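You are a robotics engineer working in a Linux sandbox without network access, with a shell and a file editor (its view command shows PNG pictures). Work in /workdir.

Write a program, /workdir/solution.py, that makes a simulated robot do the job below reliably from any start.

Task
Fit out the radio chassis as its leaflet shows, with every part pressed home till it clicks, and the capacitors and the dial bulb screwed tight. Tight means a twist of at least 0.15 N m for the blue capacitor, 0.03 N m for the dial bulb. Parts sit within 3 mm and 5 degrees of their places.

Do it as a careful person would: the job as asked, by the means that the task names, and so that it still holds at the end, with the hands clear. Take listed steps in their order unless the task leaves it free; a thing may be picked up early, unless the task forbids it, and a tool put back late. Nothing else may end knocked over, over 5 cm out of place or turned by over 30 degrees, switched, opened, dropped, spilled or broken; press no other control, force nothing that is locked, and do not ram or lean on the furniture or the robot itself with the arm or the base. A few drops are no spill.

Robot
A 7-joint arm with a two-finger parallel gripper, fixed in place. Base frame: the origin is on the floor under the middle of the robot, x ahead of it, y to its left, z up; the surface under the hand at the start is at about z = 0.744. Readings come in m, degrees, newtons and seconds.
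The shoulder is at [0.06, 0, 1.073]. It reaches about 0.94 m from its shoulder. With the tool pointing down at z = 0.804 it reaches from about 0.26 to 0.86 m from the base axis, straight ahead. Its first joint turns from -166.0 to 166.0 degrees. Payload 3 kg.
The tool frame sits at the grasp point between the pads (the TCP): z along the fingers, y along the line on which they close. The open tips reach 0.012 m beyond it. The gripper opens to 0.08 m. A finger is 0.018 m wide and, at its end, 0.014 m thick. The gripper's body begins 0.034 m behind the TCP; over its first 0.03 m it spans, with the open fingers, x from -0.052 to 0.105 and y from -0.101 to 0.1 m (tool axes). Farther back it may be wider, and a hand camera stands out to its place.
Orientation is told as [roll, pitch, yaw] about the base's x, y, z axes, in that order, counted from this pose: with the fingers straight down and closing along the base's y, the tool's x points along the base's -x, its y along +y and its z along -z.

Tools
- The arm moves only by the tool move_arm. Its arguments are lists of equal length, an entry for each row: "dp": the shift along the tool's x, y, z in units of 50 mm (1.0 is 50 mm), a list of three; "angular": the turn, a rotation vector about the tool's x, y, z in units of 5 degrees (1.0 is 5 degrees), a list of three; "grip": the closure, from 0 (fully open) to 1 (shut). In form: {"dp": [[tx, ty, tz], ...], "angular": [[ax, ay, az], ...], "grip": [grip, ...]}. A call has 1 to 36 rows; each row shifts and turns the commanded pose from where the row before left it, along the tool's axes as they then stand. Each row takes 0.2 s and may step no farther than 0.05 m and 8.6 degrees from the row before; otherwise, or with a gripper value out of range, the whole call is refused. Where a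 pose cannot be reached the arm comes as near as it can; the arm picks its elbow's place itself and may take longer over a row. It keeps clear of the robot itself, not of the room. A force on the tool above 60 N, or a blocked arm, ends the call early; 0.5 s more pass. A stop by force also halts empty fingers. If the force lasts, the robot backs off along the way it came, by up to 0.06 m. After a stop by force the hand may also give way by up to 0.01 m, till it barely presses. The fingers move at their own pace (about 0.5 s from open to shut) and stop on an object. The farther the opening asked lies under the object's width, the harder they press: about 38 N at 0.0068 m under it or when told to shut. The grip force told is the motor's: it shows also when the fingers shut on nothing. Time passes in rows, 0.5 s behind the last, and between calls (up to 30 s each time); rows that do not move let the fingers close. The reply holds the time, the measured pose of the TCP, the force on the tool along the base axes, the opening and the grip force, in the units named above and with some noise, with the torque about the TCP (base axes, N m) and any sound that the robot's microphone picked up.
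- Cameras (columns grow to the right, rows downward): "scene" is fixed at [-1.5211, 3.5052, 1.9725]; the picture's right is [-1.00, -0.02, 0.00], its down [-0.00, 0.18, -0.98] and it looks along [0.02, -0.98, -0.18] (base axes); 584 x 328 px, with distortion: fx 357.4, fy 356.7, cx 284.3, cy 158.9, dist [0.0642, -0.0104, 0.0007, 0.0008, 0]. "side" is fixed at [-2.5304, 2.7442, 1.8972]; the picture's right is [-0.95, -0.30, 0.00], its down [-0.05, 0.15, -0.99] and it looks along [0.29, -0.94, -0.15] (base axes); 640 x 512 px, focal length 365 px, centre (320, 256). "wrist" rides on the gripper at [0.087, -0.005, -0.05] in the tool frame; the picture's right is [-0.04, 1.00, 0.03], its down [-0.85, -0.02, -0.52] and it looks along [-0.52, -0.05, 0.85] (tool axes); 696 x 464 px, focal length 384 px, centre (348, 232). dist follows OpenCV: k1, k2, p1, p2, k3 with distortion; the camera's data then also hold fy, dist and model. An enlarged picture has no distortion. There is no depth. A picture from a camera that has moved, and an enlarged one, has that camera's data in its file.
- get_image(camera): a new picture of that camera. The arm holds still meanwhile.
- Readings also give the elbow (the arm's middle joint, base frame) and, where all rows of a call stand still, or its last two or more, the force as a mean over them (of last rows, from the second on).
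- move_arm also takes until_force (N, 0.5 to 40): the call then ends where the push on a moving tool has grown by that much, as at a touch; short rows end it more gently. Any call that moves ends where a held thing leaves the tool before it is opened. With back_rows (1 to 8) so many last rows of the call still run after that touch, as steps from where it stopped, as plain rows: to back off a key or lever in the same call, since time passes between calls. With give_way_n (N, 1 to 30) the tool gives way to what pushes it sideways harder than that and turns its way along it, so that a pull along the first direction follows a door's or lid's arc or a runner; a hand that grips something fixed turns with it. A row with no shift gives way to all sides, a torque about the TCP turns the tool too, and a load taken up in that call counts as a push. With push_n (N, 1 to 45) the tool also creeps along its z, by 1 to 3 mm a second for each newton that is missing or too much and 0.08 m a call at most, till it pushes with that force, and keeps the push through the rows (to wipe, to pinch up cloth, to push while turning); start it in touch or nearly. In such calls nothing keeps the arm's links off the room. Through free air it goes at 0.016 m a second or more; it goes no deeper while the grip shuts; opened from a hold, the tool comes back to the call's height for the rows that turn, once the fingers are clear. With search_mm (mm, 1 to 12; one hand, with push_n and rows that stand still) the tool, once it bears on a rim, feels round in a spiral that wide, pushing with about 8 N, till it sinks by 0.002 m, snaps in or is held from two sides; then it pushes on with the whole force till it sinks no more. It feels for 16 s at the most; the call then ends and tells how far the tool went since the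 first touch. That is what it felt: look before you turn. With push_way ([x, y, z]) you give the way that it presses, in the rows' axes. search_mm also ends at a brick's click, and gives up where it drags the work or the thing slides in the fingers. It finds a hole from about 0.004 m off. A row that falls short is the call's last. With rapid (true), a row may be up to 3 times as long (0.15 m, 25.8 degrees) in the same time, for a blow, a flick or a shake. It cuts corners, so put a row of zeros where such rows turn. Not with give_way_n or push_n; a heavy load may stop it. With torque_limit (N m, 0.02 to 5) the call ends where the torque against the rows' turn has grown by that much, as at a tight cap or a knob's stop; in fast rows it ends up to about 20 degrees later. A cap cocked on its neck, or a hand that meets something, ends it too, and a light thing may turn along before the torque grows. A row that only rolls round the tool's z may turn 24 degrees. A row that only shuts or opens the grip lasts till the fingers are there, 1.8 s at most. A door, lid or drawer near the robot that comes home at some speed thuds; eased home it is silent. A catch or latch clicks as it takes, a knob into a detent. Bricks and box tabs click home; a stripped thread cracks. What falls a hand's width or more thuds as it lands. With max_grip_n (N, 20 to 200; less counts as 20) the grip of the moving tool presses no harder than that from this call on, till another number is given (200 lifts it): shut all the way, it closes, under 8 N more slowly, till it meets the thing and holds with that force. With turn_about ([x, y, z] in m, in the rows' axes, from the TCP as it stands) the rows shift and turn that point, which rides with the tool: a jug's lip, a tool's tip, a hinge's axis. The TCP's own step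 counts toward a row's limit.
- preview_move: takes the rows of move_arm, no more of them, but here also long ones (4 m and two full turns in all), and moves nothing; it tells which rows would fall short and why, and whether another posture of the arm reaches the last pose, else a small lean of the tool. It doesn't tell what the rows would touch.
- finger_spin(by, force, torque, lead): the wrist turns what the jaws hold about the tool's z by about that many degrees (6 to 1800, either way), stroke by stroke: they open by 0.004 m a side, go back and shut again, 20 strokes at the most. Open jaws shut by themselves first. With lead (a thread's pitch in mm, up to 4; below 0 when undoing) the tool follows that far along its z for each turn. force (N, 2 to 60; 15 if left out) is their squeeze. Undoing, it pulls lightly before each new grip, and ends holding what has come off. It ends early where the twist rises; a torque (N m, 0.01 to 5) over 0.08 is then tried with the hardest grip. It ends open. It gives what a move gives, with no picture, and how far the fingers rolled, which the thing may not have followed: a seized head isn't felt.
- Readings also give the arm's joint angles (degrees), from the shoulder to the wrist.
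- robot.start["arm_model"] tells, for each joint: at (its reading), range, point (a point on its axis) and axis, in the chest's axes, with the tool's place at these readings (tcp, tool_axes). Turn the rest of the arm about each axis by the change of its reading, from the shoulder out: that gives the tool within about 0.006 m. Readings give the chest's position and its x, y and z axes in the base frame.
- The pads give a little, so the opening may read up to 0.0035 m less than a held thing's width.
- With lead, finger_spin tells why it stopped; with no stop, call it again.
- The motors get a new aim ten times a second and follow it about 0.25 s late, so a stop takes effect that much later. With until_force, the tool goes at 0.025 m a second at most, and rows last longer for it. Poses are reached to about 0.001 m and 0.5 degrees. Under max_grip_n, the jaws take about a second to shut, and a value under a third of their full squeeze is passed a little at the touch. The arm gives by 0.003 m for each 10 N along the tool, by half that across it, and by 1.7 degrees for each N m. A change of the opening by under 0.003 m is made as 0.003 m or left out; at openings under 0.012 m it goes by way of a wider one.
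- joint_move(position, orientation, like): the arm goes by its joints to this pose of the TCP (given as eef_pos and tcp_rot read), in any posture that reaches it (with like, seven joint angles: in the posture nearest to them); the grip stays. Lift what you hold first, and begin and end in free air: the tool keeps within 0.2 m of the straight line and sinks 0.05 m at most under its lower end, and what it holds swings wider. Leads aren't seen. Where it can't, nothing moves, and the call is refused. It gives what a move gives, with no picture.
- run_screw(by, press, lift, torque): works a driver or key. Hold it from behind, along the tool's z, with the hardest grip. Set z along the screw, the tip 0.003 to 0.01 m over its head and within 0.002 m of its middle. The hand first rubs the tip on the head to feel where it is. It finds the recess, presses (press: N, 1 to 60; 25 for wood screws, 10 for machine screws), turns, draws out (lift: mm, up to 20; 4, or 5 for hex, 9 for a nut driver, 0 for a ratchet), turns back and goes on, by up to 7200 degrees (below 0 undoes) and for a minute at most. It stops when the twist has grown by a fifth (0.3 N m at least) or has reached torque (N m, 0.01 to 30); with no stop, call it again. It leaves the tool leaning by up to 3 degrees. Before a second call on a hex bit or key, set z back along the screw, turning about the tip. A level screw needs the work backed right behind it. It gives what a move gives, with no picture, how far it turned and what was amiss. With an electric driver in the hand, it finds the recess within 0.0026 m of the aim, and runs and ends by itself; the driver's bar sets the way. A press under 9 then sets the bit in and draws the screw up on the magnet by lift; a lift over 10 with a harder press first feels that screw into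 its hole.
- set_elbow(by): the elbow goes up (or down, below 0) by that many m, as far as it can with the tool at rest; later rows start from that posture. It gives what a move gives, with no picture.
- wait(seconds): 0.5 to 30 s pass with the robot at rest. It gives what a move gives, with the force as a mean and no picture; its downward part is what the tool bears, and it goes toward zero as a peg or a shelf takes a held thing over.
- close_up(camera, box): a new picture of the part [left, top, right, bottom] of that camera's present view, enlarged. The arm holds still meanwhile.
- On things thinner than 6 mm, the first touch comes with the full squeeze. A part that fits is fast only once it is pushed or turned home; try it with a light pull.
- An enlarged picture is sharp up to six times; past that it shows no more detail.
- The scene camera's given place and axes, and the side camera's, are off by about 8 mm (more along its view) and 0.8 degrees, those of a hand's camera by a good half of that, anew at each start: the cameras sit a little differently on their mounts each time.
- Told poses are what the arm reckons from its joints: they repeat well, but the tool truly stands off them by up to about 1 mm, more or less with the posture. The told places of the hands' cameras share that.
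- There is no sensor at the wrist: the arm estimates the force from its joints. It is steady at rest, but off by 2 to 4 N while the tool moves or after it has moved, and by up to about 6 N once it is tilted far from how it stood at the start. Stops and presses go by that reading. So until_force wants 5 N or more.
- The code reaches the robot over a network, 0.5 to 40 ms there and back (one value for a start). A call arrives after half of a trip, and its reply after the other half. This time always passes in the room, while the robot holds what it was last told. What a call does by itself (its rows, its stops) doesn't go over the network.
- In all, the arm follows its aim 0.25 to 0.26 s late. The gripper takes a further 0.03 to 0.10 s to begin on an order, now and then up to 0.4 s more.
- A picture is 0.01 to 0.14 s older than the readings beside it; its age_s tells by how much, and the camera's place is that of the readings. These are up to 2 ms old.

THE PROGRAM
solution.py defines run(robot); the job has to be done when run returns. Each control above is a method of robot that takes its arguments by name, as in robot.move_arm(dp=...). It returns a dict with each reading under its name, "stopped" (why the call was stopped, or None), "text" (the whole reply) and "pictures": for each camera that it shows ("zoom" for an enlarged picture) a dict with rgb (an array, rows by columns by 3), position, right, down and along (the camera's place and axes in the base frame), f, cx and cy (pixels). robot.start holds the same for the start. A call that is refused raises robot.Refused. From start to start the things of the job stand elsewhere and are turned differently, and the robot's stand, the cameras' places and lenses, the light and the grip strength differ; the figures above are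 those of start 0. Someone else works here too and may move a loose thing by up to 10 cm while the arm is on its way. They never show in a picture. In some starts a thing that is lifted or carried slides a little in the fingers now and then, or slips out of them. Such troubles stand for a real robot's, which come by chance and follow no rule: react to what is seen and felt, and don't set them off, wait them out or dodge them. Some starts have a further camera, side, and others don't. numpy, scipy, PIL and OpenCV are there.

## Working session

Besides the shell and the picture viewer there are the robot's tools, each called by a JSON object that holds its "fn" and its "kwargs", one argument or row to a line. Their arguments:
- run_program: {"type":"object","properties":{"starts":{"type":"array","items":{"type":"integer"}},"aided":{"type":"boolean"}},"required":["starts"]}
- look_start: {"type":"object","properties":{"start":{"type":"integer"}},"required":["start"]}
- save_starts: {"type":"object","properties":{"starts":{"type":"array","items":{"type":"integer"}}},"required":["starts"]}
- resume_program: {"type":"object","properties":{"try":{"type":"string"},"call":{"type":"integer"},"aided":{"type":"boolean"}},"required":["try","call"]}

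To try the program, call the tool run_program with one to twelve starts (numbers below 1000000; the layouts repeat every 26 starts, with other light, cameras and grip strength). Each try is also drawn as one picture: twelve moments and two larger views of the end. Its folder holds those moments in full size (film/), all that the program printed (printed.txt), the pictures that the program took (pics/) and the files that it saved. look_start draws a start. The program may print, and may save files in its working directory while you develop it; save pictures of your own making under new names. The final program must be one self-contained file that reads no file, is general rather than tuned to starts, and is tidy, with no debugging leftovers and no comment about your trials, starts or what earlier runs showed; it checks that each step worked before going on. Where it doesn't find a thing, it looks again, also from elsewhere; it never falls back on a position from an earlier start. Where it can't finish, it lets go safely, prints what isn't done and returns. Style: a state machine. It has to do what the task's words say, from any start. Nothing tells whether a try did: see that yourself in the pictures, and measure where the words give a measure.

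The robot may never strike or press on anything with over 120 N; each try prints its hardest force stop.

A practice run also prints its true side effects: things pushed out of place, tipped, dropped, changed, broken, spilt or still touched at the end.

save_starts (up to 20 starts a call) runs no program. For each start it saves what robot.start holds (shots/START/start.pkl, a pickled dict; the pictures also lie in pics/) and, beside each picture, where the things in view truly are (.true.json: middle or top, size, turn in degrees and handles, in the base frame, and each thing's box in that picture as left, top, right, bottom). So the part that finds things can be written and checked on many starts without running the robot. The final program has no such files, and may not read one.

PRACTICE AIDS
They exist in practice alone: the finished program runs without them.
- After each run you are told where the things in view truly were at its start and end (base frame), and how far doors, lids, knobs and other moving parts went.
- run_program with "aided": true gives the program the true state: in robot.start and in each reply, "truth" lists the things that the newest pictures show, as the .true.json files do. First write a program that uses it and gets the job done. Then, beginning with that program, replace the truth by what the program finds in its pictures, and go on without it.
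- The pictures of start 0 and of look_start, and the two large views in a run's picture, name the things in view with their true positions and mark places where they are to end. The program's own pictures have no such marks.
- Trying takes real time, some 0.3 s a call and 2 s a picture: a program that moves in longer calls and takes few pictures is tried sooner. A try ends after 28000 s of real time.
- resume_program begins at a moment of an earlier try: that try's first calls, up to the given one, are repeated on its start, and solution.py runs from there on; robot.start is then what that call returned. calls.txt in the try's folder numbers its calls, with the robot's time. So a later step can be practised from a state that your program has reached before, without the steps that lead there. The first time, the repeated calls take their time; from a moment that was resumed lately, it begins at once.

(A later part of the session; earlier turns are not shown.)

```bash
cd /workdir && grep -n -A14 "PRESS screening can" runs/022_start7/log.txt | cut -c1-220 | head -40; cat dev/x1.py; cat runs/028_start7/printed.txt | head -40; cat runs/027_start7/printed.txt | head -40
```

```text
439:[1896s #1222 p253 cpu99] PRESS screening can
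440-      #1223 move_arm {'push_n': 10} [ 683.9 -252.8  849.2] F [-4.8, 2.4, 11.1] T [-0.35, -0.45, -0.04] w 0.0292 | mean force: [-3.46, 2.37, 7.15]
441-      #1224 move_arm {'push_n': 18} [ 684.4 -252.9  849.2] F [-6.9, 3.0, 18.1] T [-0.26, -0.43, -0.04] w 0.0292 | mean force: [-6.87, 3.14, 16.79]
442-      #1225 move_arm {'push_n': 26} [ 684.6 -253.1  849.3] F [-8.5, 3.0, 25.0] T [-0.23, -0.3, -0.08] w 0.0292 | mean force: [-8.96, 3.7, 24.25]
443-      #1226 move_arm {'push_n': 34} [ 684.7 -253.2  849.3] F [-14.6, 5.6, 33.6] T [-0.21, -0.22, -0.08] w 0.0292 | mean force: [-14.3, 5.53, 32.7]
444-      #1227 move_arm {'push_n': 44} [ 684.5 -253.2  849.3] F [-16.9, 6.9, 44.4] T [0.07, -0.2, -0.06] w 0.0292 | mean force: [-16.39, 6.68, 42.81]
445-   !! SETBACK the part does not click [ 0.684 -0.253  0.849] [-19.  38.  -4.  97.   2.  45. -47.]
446-[1902s #1227 p253 cpu99] RECOVER screening can
447-      #1229 move_arm {'until_force': 7} [ 684.4 -253.1  849.3] F [-0.8, 1.6, 1.2] T [-0.17, -0.24, -0.22] w 0.0292 | stopped in row 2: UF
448-[1904s #1229 p253 cpu99] INSERT screening can
449-   held screening can s0.56 tilt 0 (true 1) err [-0.3 -0.8 -1.3] | prior  [-0.1 -0.8 -1.5] slid 0.4
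450-   chassis True moved [-0.5  0.3  0.1] -0.01 err [0.4 1.1]
451-   held screening can s0.46 tilt 0 (true 1) err [-0.4  0.  -1.8] | prior  [-0.6 -0.1 -2. ] slid 0.3
452-   chassis True moved [ 0.2 -0.4 -0.1] -0.07 err [0.6 0.7]
453-      #1239 move_arm {'until_force': 7} [ 683.6 -253.4  852. ] F [-1.1, 1.1, 0.9] T [-0.25, -0.25, -0.07] w 0.0292 | stopped in row 16: UF
--
455:[1918s #1239 p255 cpu100] PRESS screening can
456-      #1240 move_arm {'push_n': 10} [ 684.1 -252.9  848.9] F [-2.4, 1.8, 7.7] T [-0.02, -0.26, -0.02] w 0.0292 | mean force: [-1.83, 1.35, 5.77]
457-      #1241 move_arm {'push_n': 18} [ 684.2 -253.1  848.8] F [-5.2, 2.9, 18.2] T [0.07, -0.23, 0.01] w 0.0292 | mean force: [-4.68, 2.66, 16.35]
458-      #1242 move_arm {'push_n': 26} [ 684.4 -253.3  848.8] F [-8.9, 4.1, 25.9] T [0.18, -0.13, 0.05] w 0.0292 | mean force: [-8.46, 3.96, 24.85]
459-      #1243 move_arm {'push_n': 34} [ 684.4 -253.4  848.8] F [-12.0, 5.2, 33.4] T [0.26, -0.06, 0.02] w 0.0292 | mean force: [-11.59, 5.11, 32.35]
460-      #1244 move_arm {'push_n': 44} [ 684.4 -253.4  848.8] F [-16.8, 5.7, 44.4] T [0.31, 0.06, 0.05] w 0.0292 | mean force: [-16.02, 6.1, 42.66]
461-   !! SETBACK the part does not click [ 0.684 -0.253  0.849] [-19.  38.  -3.  97.   2.  46. -47.]
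462-[1925s #1244 p255 cpu100] RECOVER screening can
463-      #1246 move_arm {'until_force': 7} [ 684.1 -253.4  848.7] F [0.0, 2.1, 3.4] T [-0.03, -0.11, -0.07] w 0.0292 | stopped in row 2: UF
464-[1926s #1246 p255 cpu100] SET_DOWN screening can
465-   held screening can s0.53 tilt 0 (true 1) err [-0.3 -0.4 -0.7] | prior  [-0.1  0.1 -0.2] slid 0.6
466-      #1253 move_arm {'until_force': 7} [ 439.6 -140.4  805.8] F [-3.5, 1.7, 6.2] T [0.01, -0.2, -0.1] w 0.0292 | stopped in row 8: UF
467-[1940s #1255 p256 cpu100] INSPECT screening can
468-   saw screening can s0.32 tilt 0 (true 0) err [ 0.7 -0.   0.9]
469-   grasp screening can use0 c0.7 skew0 lean90 tw0 along25 roll0 biteinf w30.1 open44
--
478:[1975s #1280 p261 cpu101] PRESS screening can
479-      #1281 move_arm {'push_n': 10} [ 683.2 -252.6  851. ] F [-3.3, 1.8, 11.0] T [-0.2, -0.12, 0.02] w 0.0296 | mean force: [-2.73, 1.54, 9.49]
480-      #1282 move_arm {'push_n': 18} [ 683.7 -253.2  848. ] F [-6.8, 1.2, 17.6] T [0.01, -0.16, -0.13] w 0.0296 | mean force: [-4.78, 0.71, 14.42]
481-      #1283 move_arm {'push_n': 26} [ 683.7 -253.2  848. ] F [-11.6, 3.8, 26.5] T [-0.09, 0.01, -0.13] w 0.0296 | mean force: [-10.78, 2.66, 25.04]
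482-      #1284 move_arm {'push_n': 34} [ 683.8 -253.2  848. ] F [-13.8, 4.5, 33.4] T [-0.02, 0.05, -0.08] w 0.0296 | mean force: [-14.02, 4.03, 32.49]
483-      #1285 move_arm {'push_n': 44} [ 683.8 -253.2  848. ] F [-15.7, 5.1, 43.9] T [0.02, 0.09, -0.19] w 0.0296 | mean force: [-15.09, 4.68, 42.1]
484-   !! SETBACK the part does not click [ 0.684 -0.253  0.848] [-18.  38.  -4.  98.   3.  45. -47.]
485-[1982s #1285 p261 cpu101] RECOVER screening can
def run(robot):
    a=Arm(robot); a.opening=0; p0=a.pose
    def press(fs):
        for f in fs:
            if not a.clicks: a.rest(4,push_n=f)
    R0=spin(np.cross(p0.axes[:,2],-UP))@p0.axes; c=np.array([0.6832,-0.2535,0.857])
    for yaw in (0,-20,-45,-70,-100,-130,30,70,120):
        for _ in range(2): a.glide(Pose(np.append(a.pose.position[:2],0.857),a.pose.axes),0.03)
        g=Pose(c,turn('z',float(yaw))@R0); a.glide(g,0.08); a.feel(g.shifted(-0.011*UP),0.005); say(a,f'down{yaw}'); press([12,26]); say(a,'   pressed')
        if a.clicks: break
    a.set_opening(0.045); a.glide(a.pose.shifted(0.06*UP),0.05)
down0 [ 683.  -253.4  849.2] [0.1 0.3] [0.1 0.8 0.4] 0.0292 clicks 0 stopped in row 11: the force on the tool
   pressed [ 683.8 -253.5  849. ] [0.3 0.1] [-10.1   4.6  27.5] 0.0292 clicks 0 
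down-20 [ 683.1 -253.3  851.2] [ 0.2 -0.2] [-1.1 -0.4 -1.4] 0.0292 clicks 0 stopped in row 12: the force on the tool
   pressed [ 683.7 -253.9  848.7] [0.2 0. ] [-10.8   4.4  27. ] 0.0292 clicks 0 
down-45 [ 683.1 -253.5  851.8] [-0.1 -0.2] [-0.3  0.8  2.2] 0.0292 clicks 0 stopped in row 10: the force on the tool
   pressed [ 683.9 -253.6  848.6] [ 0.2 -0.1] [-9.4  3.1 25.3] 0.0292 clicks 0 
down-70 [ 683.5 -253.6  848.5] [-0.2  0.1] [-1.7  0.1 -0.2] 0.0292 clicks 0 stopped in row 13: the force on the tool
   pressed [ 683.6 -253.8  848.4] [ 0.1 -0.1] [-8.9  3.8 25.1] 0.0292 clicks 0 
down-100 [ 683.8 -253.6  848.6] [-0.2  0.1] [-0.8  1.5  1.5] 0.0292 clicks 0 
   pressed [ 683.8 -253.6  848.5] [0. 0.] [-8.7  5.6 25.8] 0.0292 clicks 0 
down-130 [ 683.6 -253.5  848.6] [-0.1  0.1] [-1.   2.2  3.4] 0.0292 clicks 0 
   pressed [ 683.6 -253.5  848.6] [-0.1  0.1] [-10.3   6.6  26.4] 0.0292 clicks 0 
down30 [ 684.  -253.5  848.8] [-0.1 -0.1] [-1.4  2.6  4.1] 0.0292 clicks 0 
   pressed [ 684.1 -253.6  848.8] [0. 0.] [-11.5   6.5  25.5] 0.0292 clicks 0 
down70 [ 683.1 -253.3  848.5] [0.1 0. ] [-0.3  0.7  4.9] 0.0292 clicks 0 
   pressed [ 683.6 -253.5  848.8] [0. 0.] [-11.2   5.1  26.3] 0.0292 clicks 0 
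down120 [ 682.9 -253.8  848.7] [0. 0.] [-2.   2.5  3.9] 0.0292 clicks 0 
   pressed [ 683.4 -253.9  848.7] [ 0.  -0.1] [-8.8  4.6 24.2] 0.0292 clicks 0 
down1 [ 704.  -134.   850.4] [-1.1 -0.6] [-0.7 -0.2  0.4] 0.0292 clicks 0 stopped in row 19: the force on the tool
push10 [ 704.2 -134.1  850. ] [-1.  -0.4] [-2.1  0.2 10.3] 0.0292 clicks 0 
push18 [ 703.4 -134.6  848.9] [-0.8 -0.4] [-3.9  1.9 17.2] 0.0292 clicks 1 
at (-128, -64, 45.3) [ 683.7 -253.3  848.1] [-1.2 -0.7] [-1.3  2.3  3.5] 0.03 clicks 1 
push10 [ 683.8 -253.6  847.9] [-1.  -0.8] [-2.1  2.7 10.5] 0.03 clicks 1 
push18 [ 684.  -253.7  847.7] [-1.2 -0.7] [-4.9  4.  17.7] 0.03 clicks 1 
push26 [ 683.  -253.8  847.1] [-1.  -0.4] [-14.1   7.4  28.2] 0.03 clicks 2 
```

```bash
cd /workdir && sed -n 292,325p runs/022_start4/log.txt | cut -c1-200; grep -h -B7 "heard: snap" runs/022_start7/log.txt | grep -v "held\|chassis" | cut -c1-130 | tail -42
```

```text
[1230s #733 p151 cpu55] PICK glass valve
   hover glass valve s0.33 tilt 1 (true 0) err [0.2 0.8 0.6] | prior glass valve s0.40 tilt 0 (true 0) err [0.7 0.8 0.6] | width 0.0189
[1240s #741 p152 cpu55] INSERT glass valve
   held glass valve s0.62 tilt 0 (true 1) err [0.  0.3 0.2] | prior  [0.1 0.2 0.1] slid 0.3
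   chassis True moved [ 0.1 -0.1  0. ] -0.04 err [0.5 1.1]
   held glass valve s0.41 tilt 3 (true 1) err [-2.9  0.5  1.7] | prior  [ 0.5  0.4 -0. ] slid 5.5
   chassis True moved [-0.1  0.1 -0.1] 0.0 err [0.4 1.2]
      #752 move_arm {'until_force': 7} [ 545.9 -450.3  833.2] F [1.3, -1.1, 0.6] T [0.03, 0.25, 0.15] w 0.0189 | stopped in row 10: UF
   short 6.3 aside [ 0.6 -0.2]
[1256s #752 p154 cpu56] PRESS glass valve
      #753 move_arm {'push_n': 10} [ 546.1 -450.6  833.1] F [0.9, 0.5, 10.1] T [0.14, 0.35, 0.12] w 0.0189 | mean force: [0.44, 0.06, 8.92]
      #754 move_arm {'push_n': 18} [ 547.2 -452.1  832.7] F [0.8, -0.8, 18.5] T [0.14, 0.21, 0.07] w 0.0189 | mean force: [0.73, -0.16, 16.08]
      #755 move_arm {'push_n': 26} [ 548.7 -453.8  832.1] F [2.6, -1.7, 24.7] T [0.03, 0.33, 0.11] w 0.0189 | mean force: [1.83, -1.11, 22.8]
      #756 move_arm {'push_n': 34} [ 550.9 -456.2  830.6] F [5.5, -5.5, 31.5] T [0.04, 0.16, 0.03] w 0.0189 | mean force: [4.33, -4.3, 30.1]
      #757 move_arm {'push_n': 44} [ 554.  -459.1  826.7] F [15.0, -12.2, 39.0] T [-0.1, 0.45, 0.12] w 0.0189 | mean force: [11.47, -9.63, 37.18]
   !! SETBACK the part does not click [ 0.554 -0.459  0.827] [-50.  41.   8.  96.  -7.  45.   8.]
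[1262s #757 p154 cpu56] RECOVER glass valve
      #759 move_arm {'until_force': 7} [ 553.5 -458.6  826.5] F [2.4, -0.8, 0.9] T [-0.15, 0.29, 0.11] w 0.0189 | stopped in row 3: UF
[1264s #759 p154 cpu56] INSERT glass valve
   held glass valve s0.44 tilt 3 (true 21) err [-1.8 -0.1  2.7] | prior  [-6.2 -0.2  4.8] slid 6.3
   chassis True moved [-0.1  0.1 -0. ] 0.02 err [0.3 1.3]
   held glass valve s0.56 tilt 13 (true 18) err [-0.4  0.9  1.3] | prior  [-1.7  0.7  2.5] slid 8.3
   chassis True moved [0.1 0.2 0.2] -0.03 err [0.4 1.5]
   held glass valve s0.78 tilt 5 (true 5) err [-1.4  0.3  1.2] | prior  [-1.5 -0.2  0.7] slid 2.4
   chassis True moved [-0.4 -0.6  0.1] -0.07 err [0.  0.9]
   held glass valve s0.76 tilt 0 (true 1) err [-1.5 -0.3  0.9] | prior  [-1.3 -0.1  0.8] slid 0.2
   chassis True moved [ 0.3 -0.3  0. ] 0.03 err [0.4 0.6]
      #777 move_arm {'until_force': 7} [ 547.3 -455.8  829.1] F [1.6, -1.2, 1.0] T [0.18, 0.3, 0.22] w 0.0189 | stopped in row 10: UF
   short 6.2 aside [ 0.1 -0.6]
[1284s #777 p158 cpu56] PRESS glass valve
      #778 move_arm {'push_n': 10} [ 547.3 -455.3  828. ] F [-1.4, 1.4, 9.3] T [0.37, 0.39, 0.22] w 0.0189 | mean force: [-0.91, 0.86, 8.03]
      #779 move_arm {'push_n': 18} [ 547.5 -455.1  822.1] F [-2.9, 3.4, 18.1] T [0.25, 0.57, 0.28] w 0.0189 | mean force: [-1.43, 1.62, 12.01] / heard: snap
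[1290s #781 p158 cpu56] CHECK glass valve
   chassis True moved [-0.   0.2  0.1] 0.02 err [0.3 0.8]
      #492 move_arm {'push_n': 10} [ 644.5 -119.7  868.9] F [-4.8, 2.7, 8.6] T [-0.3, -0.23, -0.14] w 0.0226 | mean force: [-3.85,
      #493 move_arm {'push_n': 18} [ 644.6 -119.6  863.8] F [-4.7, 1.5, 13.4] T [-0.24, -0.46, -0.08] w 0.0226 | mean force: [-4.5
--
      #568 move_arm {'until_force': 7} [591.8 -71.6 873. ] F [-2.9, 1.0, 0.8] T [-0.06, -0.39, -0.14] w 0.0218 | stopped in row 10
   short 5.9 aside [0.6 0.6]
[996s #568 p120 cpu50] PRESS gold valve
      #569 move_arm {'push_n': 10} [591.5 -71.6 870.8] F [-4.1, 1.4, 7.7] T [-0.13, -0.31, -0.1] w 0.0218 | mean force: [-3.95, 1.
      #570 move_arm {'push_n': 18} [591.9 -71.7 866.4] F [-2.8, 1.3, 15.3] T [-0.14, 0.09, -0.26] w 0.0218 | mean force: [-2.79, 1
--
      #625 move_arm {'until_force': 7} [ 582.6 -125.6  871.2] F [-1.3, 0.5, 1.7] T [-0.13, -0.22, -0.08] w 0.0218 | stopped in row
   short 6.3 aside [0.2 0. ]
[1074s #625 p130 cpu52] PRESS red valve
      #626 move_arm {'push_n': 10} [ 582.7 -125.5  869.3] F [-2.3, 0.9, 8.5] T [-0.3, -0.23, -0.08] w 0.0218 | mean force: [-2.42,
      #627 move_arm {'push_n': 18} [ 582.9 -125.6  864.1] F [-3.3, 1.4, 13.9] T [-0.05, -0.11, -0.18] w 0.0218 | mean force: [-2.6
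--
      #703 move_arm {'until_force': 7} [ 684.  -254.2  846.7] F [-0.6, 1.5, 1.7] T [-0.24, -0.09, -0.16] w 0.0181 | stopped in row
   short 6.6 aside [ 0.4 -0.9]
[1195s #703 p143 cpu60] PRESS glass valve
      #704 move_arm {'push_n': 10} [ 684.2 -253.7  844.3] F [-4.4, 3.1, 8.2] T [-0.15, -0.21, -0.14] w 0.0181 | mean force: [-3.47
      #705 move_arm {'push_n': 18} [ 684.3 -253.8  839.5] F [-5.0, 2.5, 16.7] T [-0.09, 0.16, -0.01] w 0.0181 | mean force: [-5.5,
--
      #782 move_arm {'until_force': 7} [ 701.9 -135.2  844.3] F [-1.6, 0.0, 1.0] T [0.04, -0.23, -0.04] w 0.0181 | stopped in row 
   short 3.8 aside [ 1.  -0.2]
[1305s #782 p156 cpu69] PRESS glass valve
      #783 move_arm {'push_n': 10} [ 701.7 -135.2  843. ] F [-2.6, 0.3, 8.4] T [-0.14, -0.2, -0.06] w 0.0181 | mean force: [-2.3, 
      #784 move_arm {'push_n': 18} [ 702.1 -135.1  838.7] F [-6.2, 1.1, 17.8] T [0.05, -0.07, -0.07] w 0.0181 | mean force: [-4.39
--
      #977 move_arm {'until_force': 7} [723.7 -15.7 845.4] F [-1.7, 1.3, 1.6] T [-0.14, -0.26, -0.06] w 0.0181 | stopped in row 11
   short 7.0 aside [0.5 0.1]
[1557s #977 p208 cpu89] PRESS glass valve
      #978 move_arm {'push_n': 10} [723.3 -15.9 844.3] F [-1.9, 1.8, 8.6] T [-0.12, -0.12, 0.03] w 0.0181 | mean force: [-2.1, 1.6
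      #979 move_arm {'push_n': 18} [723.4 -15.8 838.1] F [-7.0, 1.3, 16.1] T [-0.23, -0.06, -0.11] w 0.0181 | mean force: [-5.68, 
--
      #1065 move_arm {'until_force': 7} [ 693.1 -194.8  847. ] F [0.0, 0.9, 0.8] T [-0.07, -0.32, -0.14] w 0.0296 | stopped in row
   short 1.1 aside [-0.  -0.4]
[1675s #1065 p225 cpu93] PRESS coil
      #1066 move_arm {'push_n': 10} [ 693.3 -194.4  846. ] F [-2.4, 1.2, 9.0] T [-0.2, -0.26, -0.11] w 0.0296 | mean force: [-1.63
--
      #1165 move_arm {'until_force': 7} [713.2 -75.3 845.9] F [-0.6, 0.8, 0.9] T [-0.11, -0.13, -0.02] w 0.03 | stopped in row 10:
   short 1.1 aside [ 0.1 -0.4]
[1810s #1165 p243 cpu97] PRESS coil
      #1166 move_arm {'push_n': 10} [713.5 -75.2 844.5] F [-3.7, 0.7, 8.1] T [-0.04, -0.22, -0.03] w 0.03 | mean force: [-2.93, 0.
```

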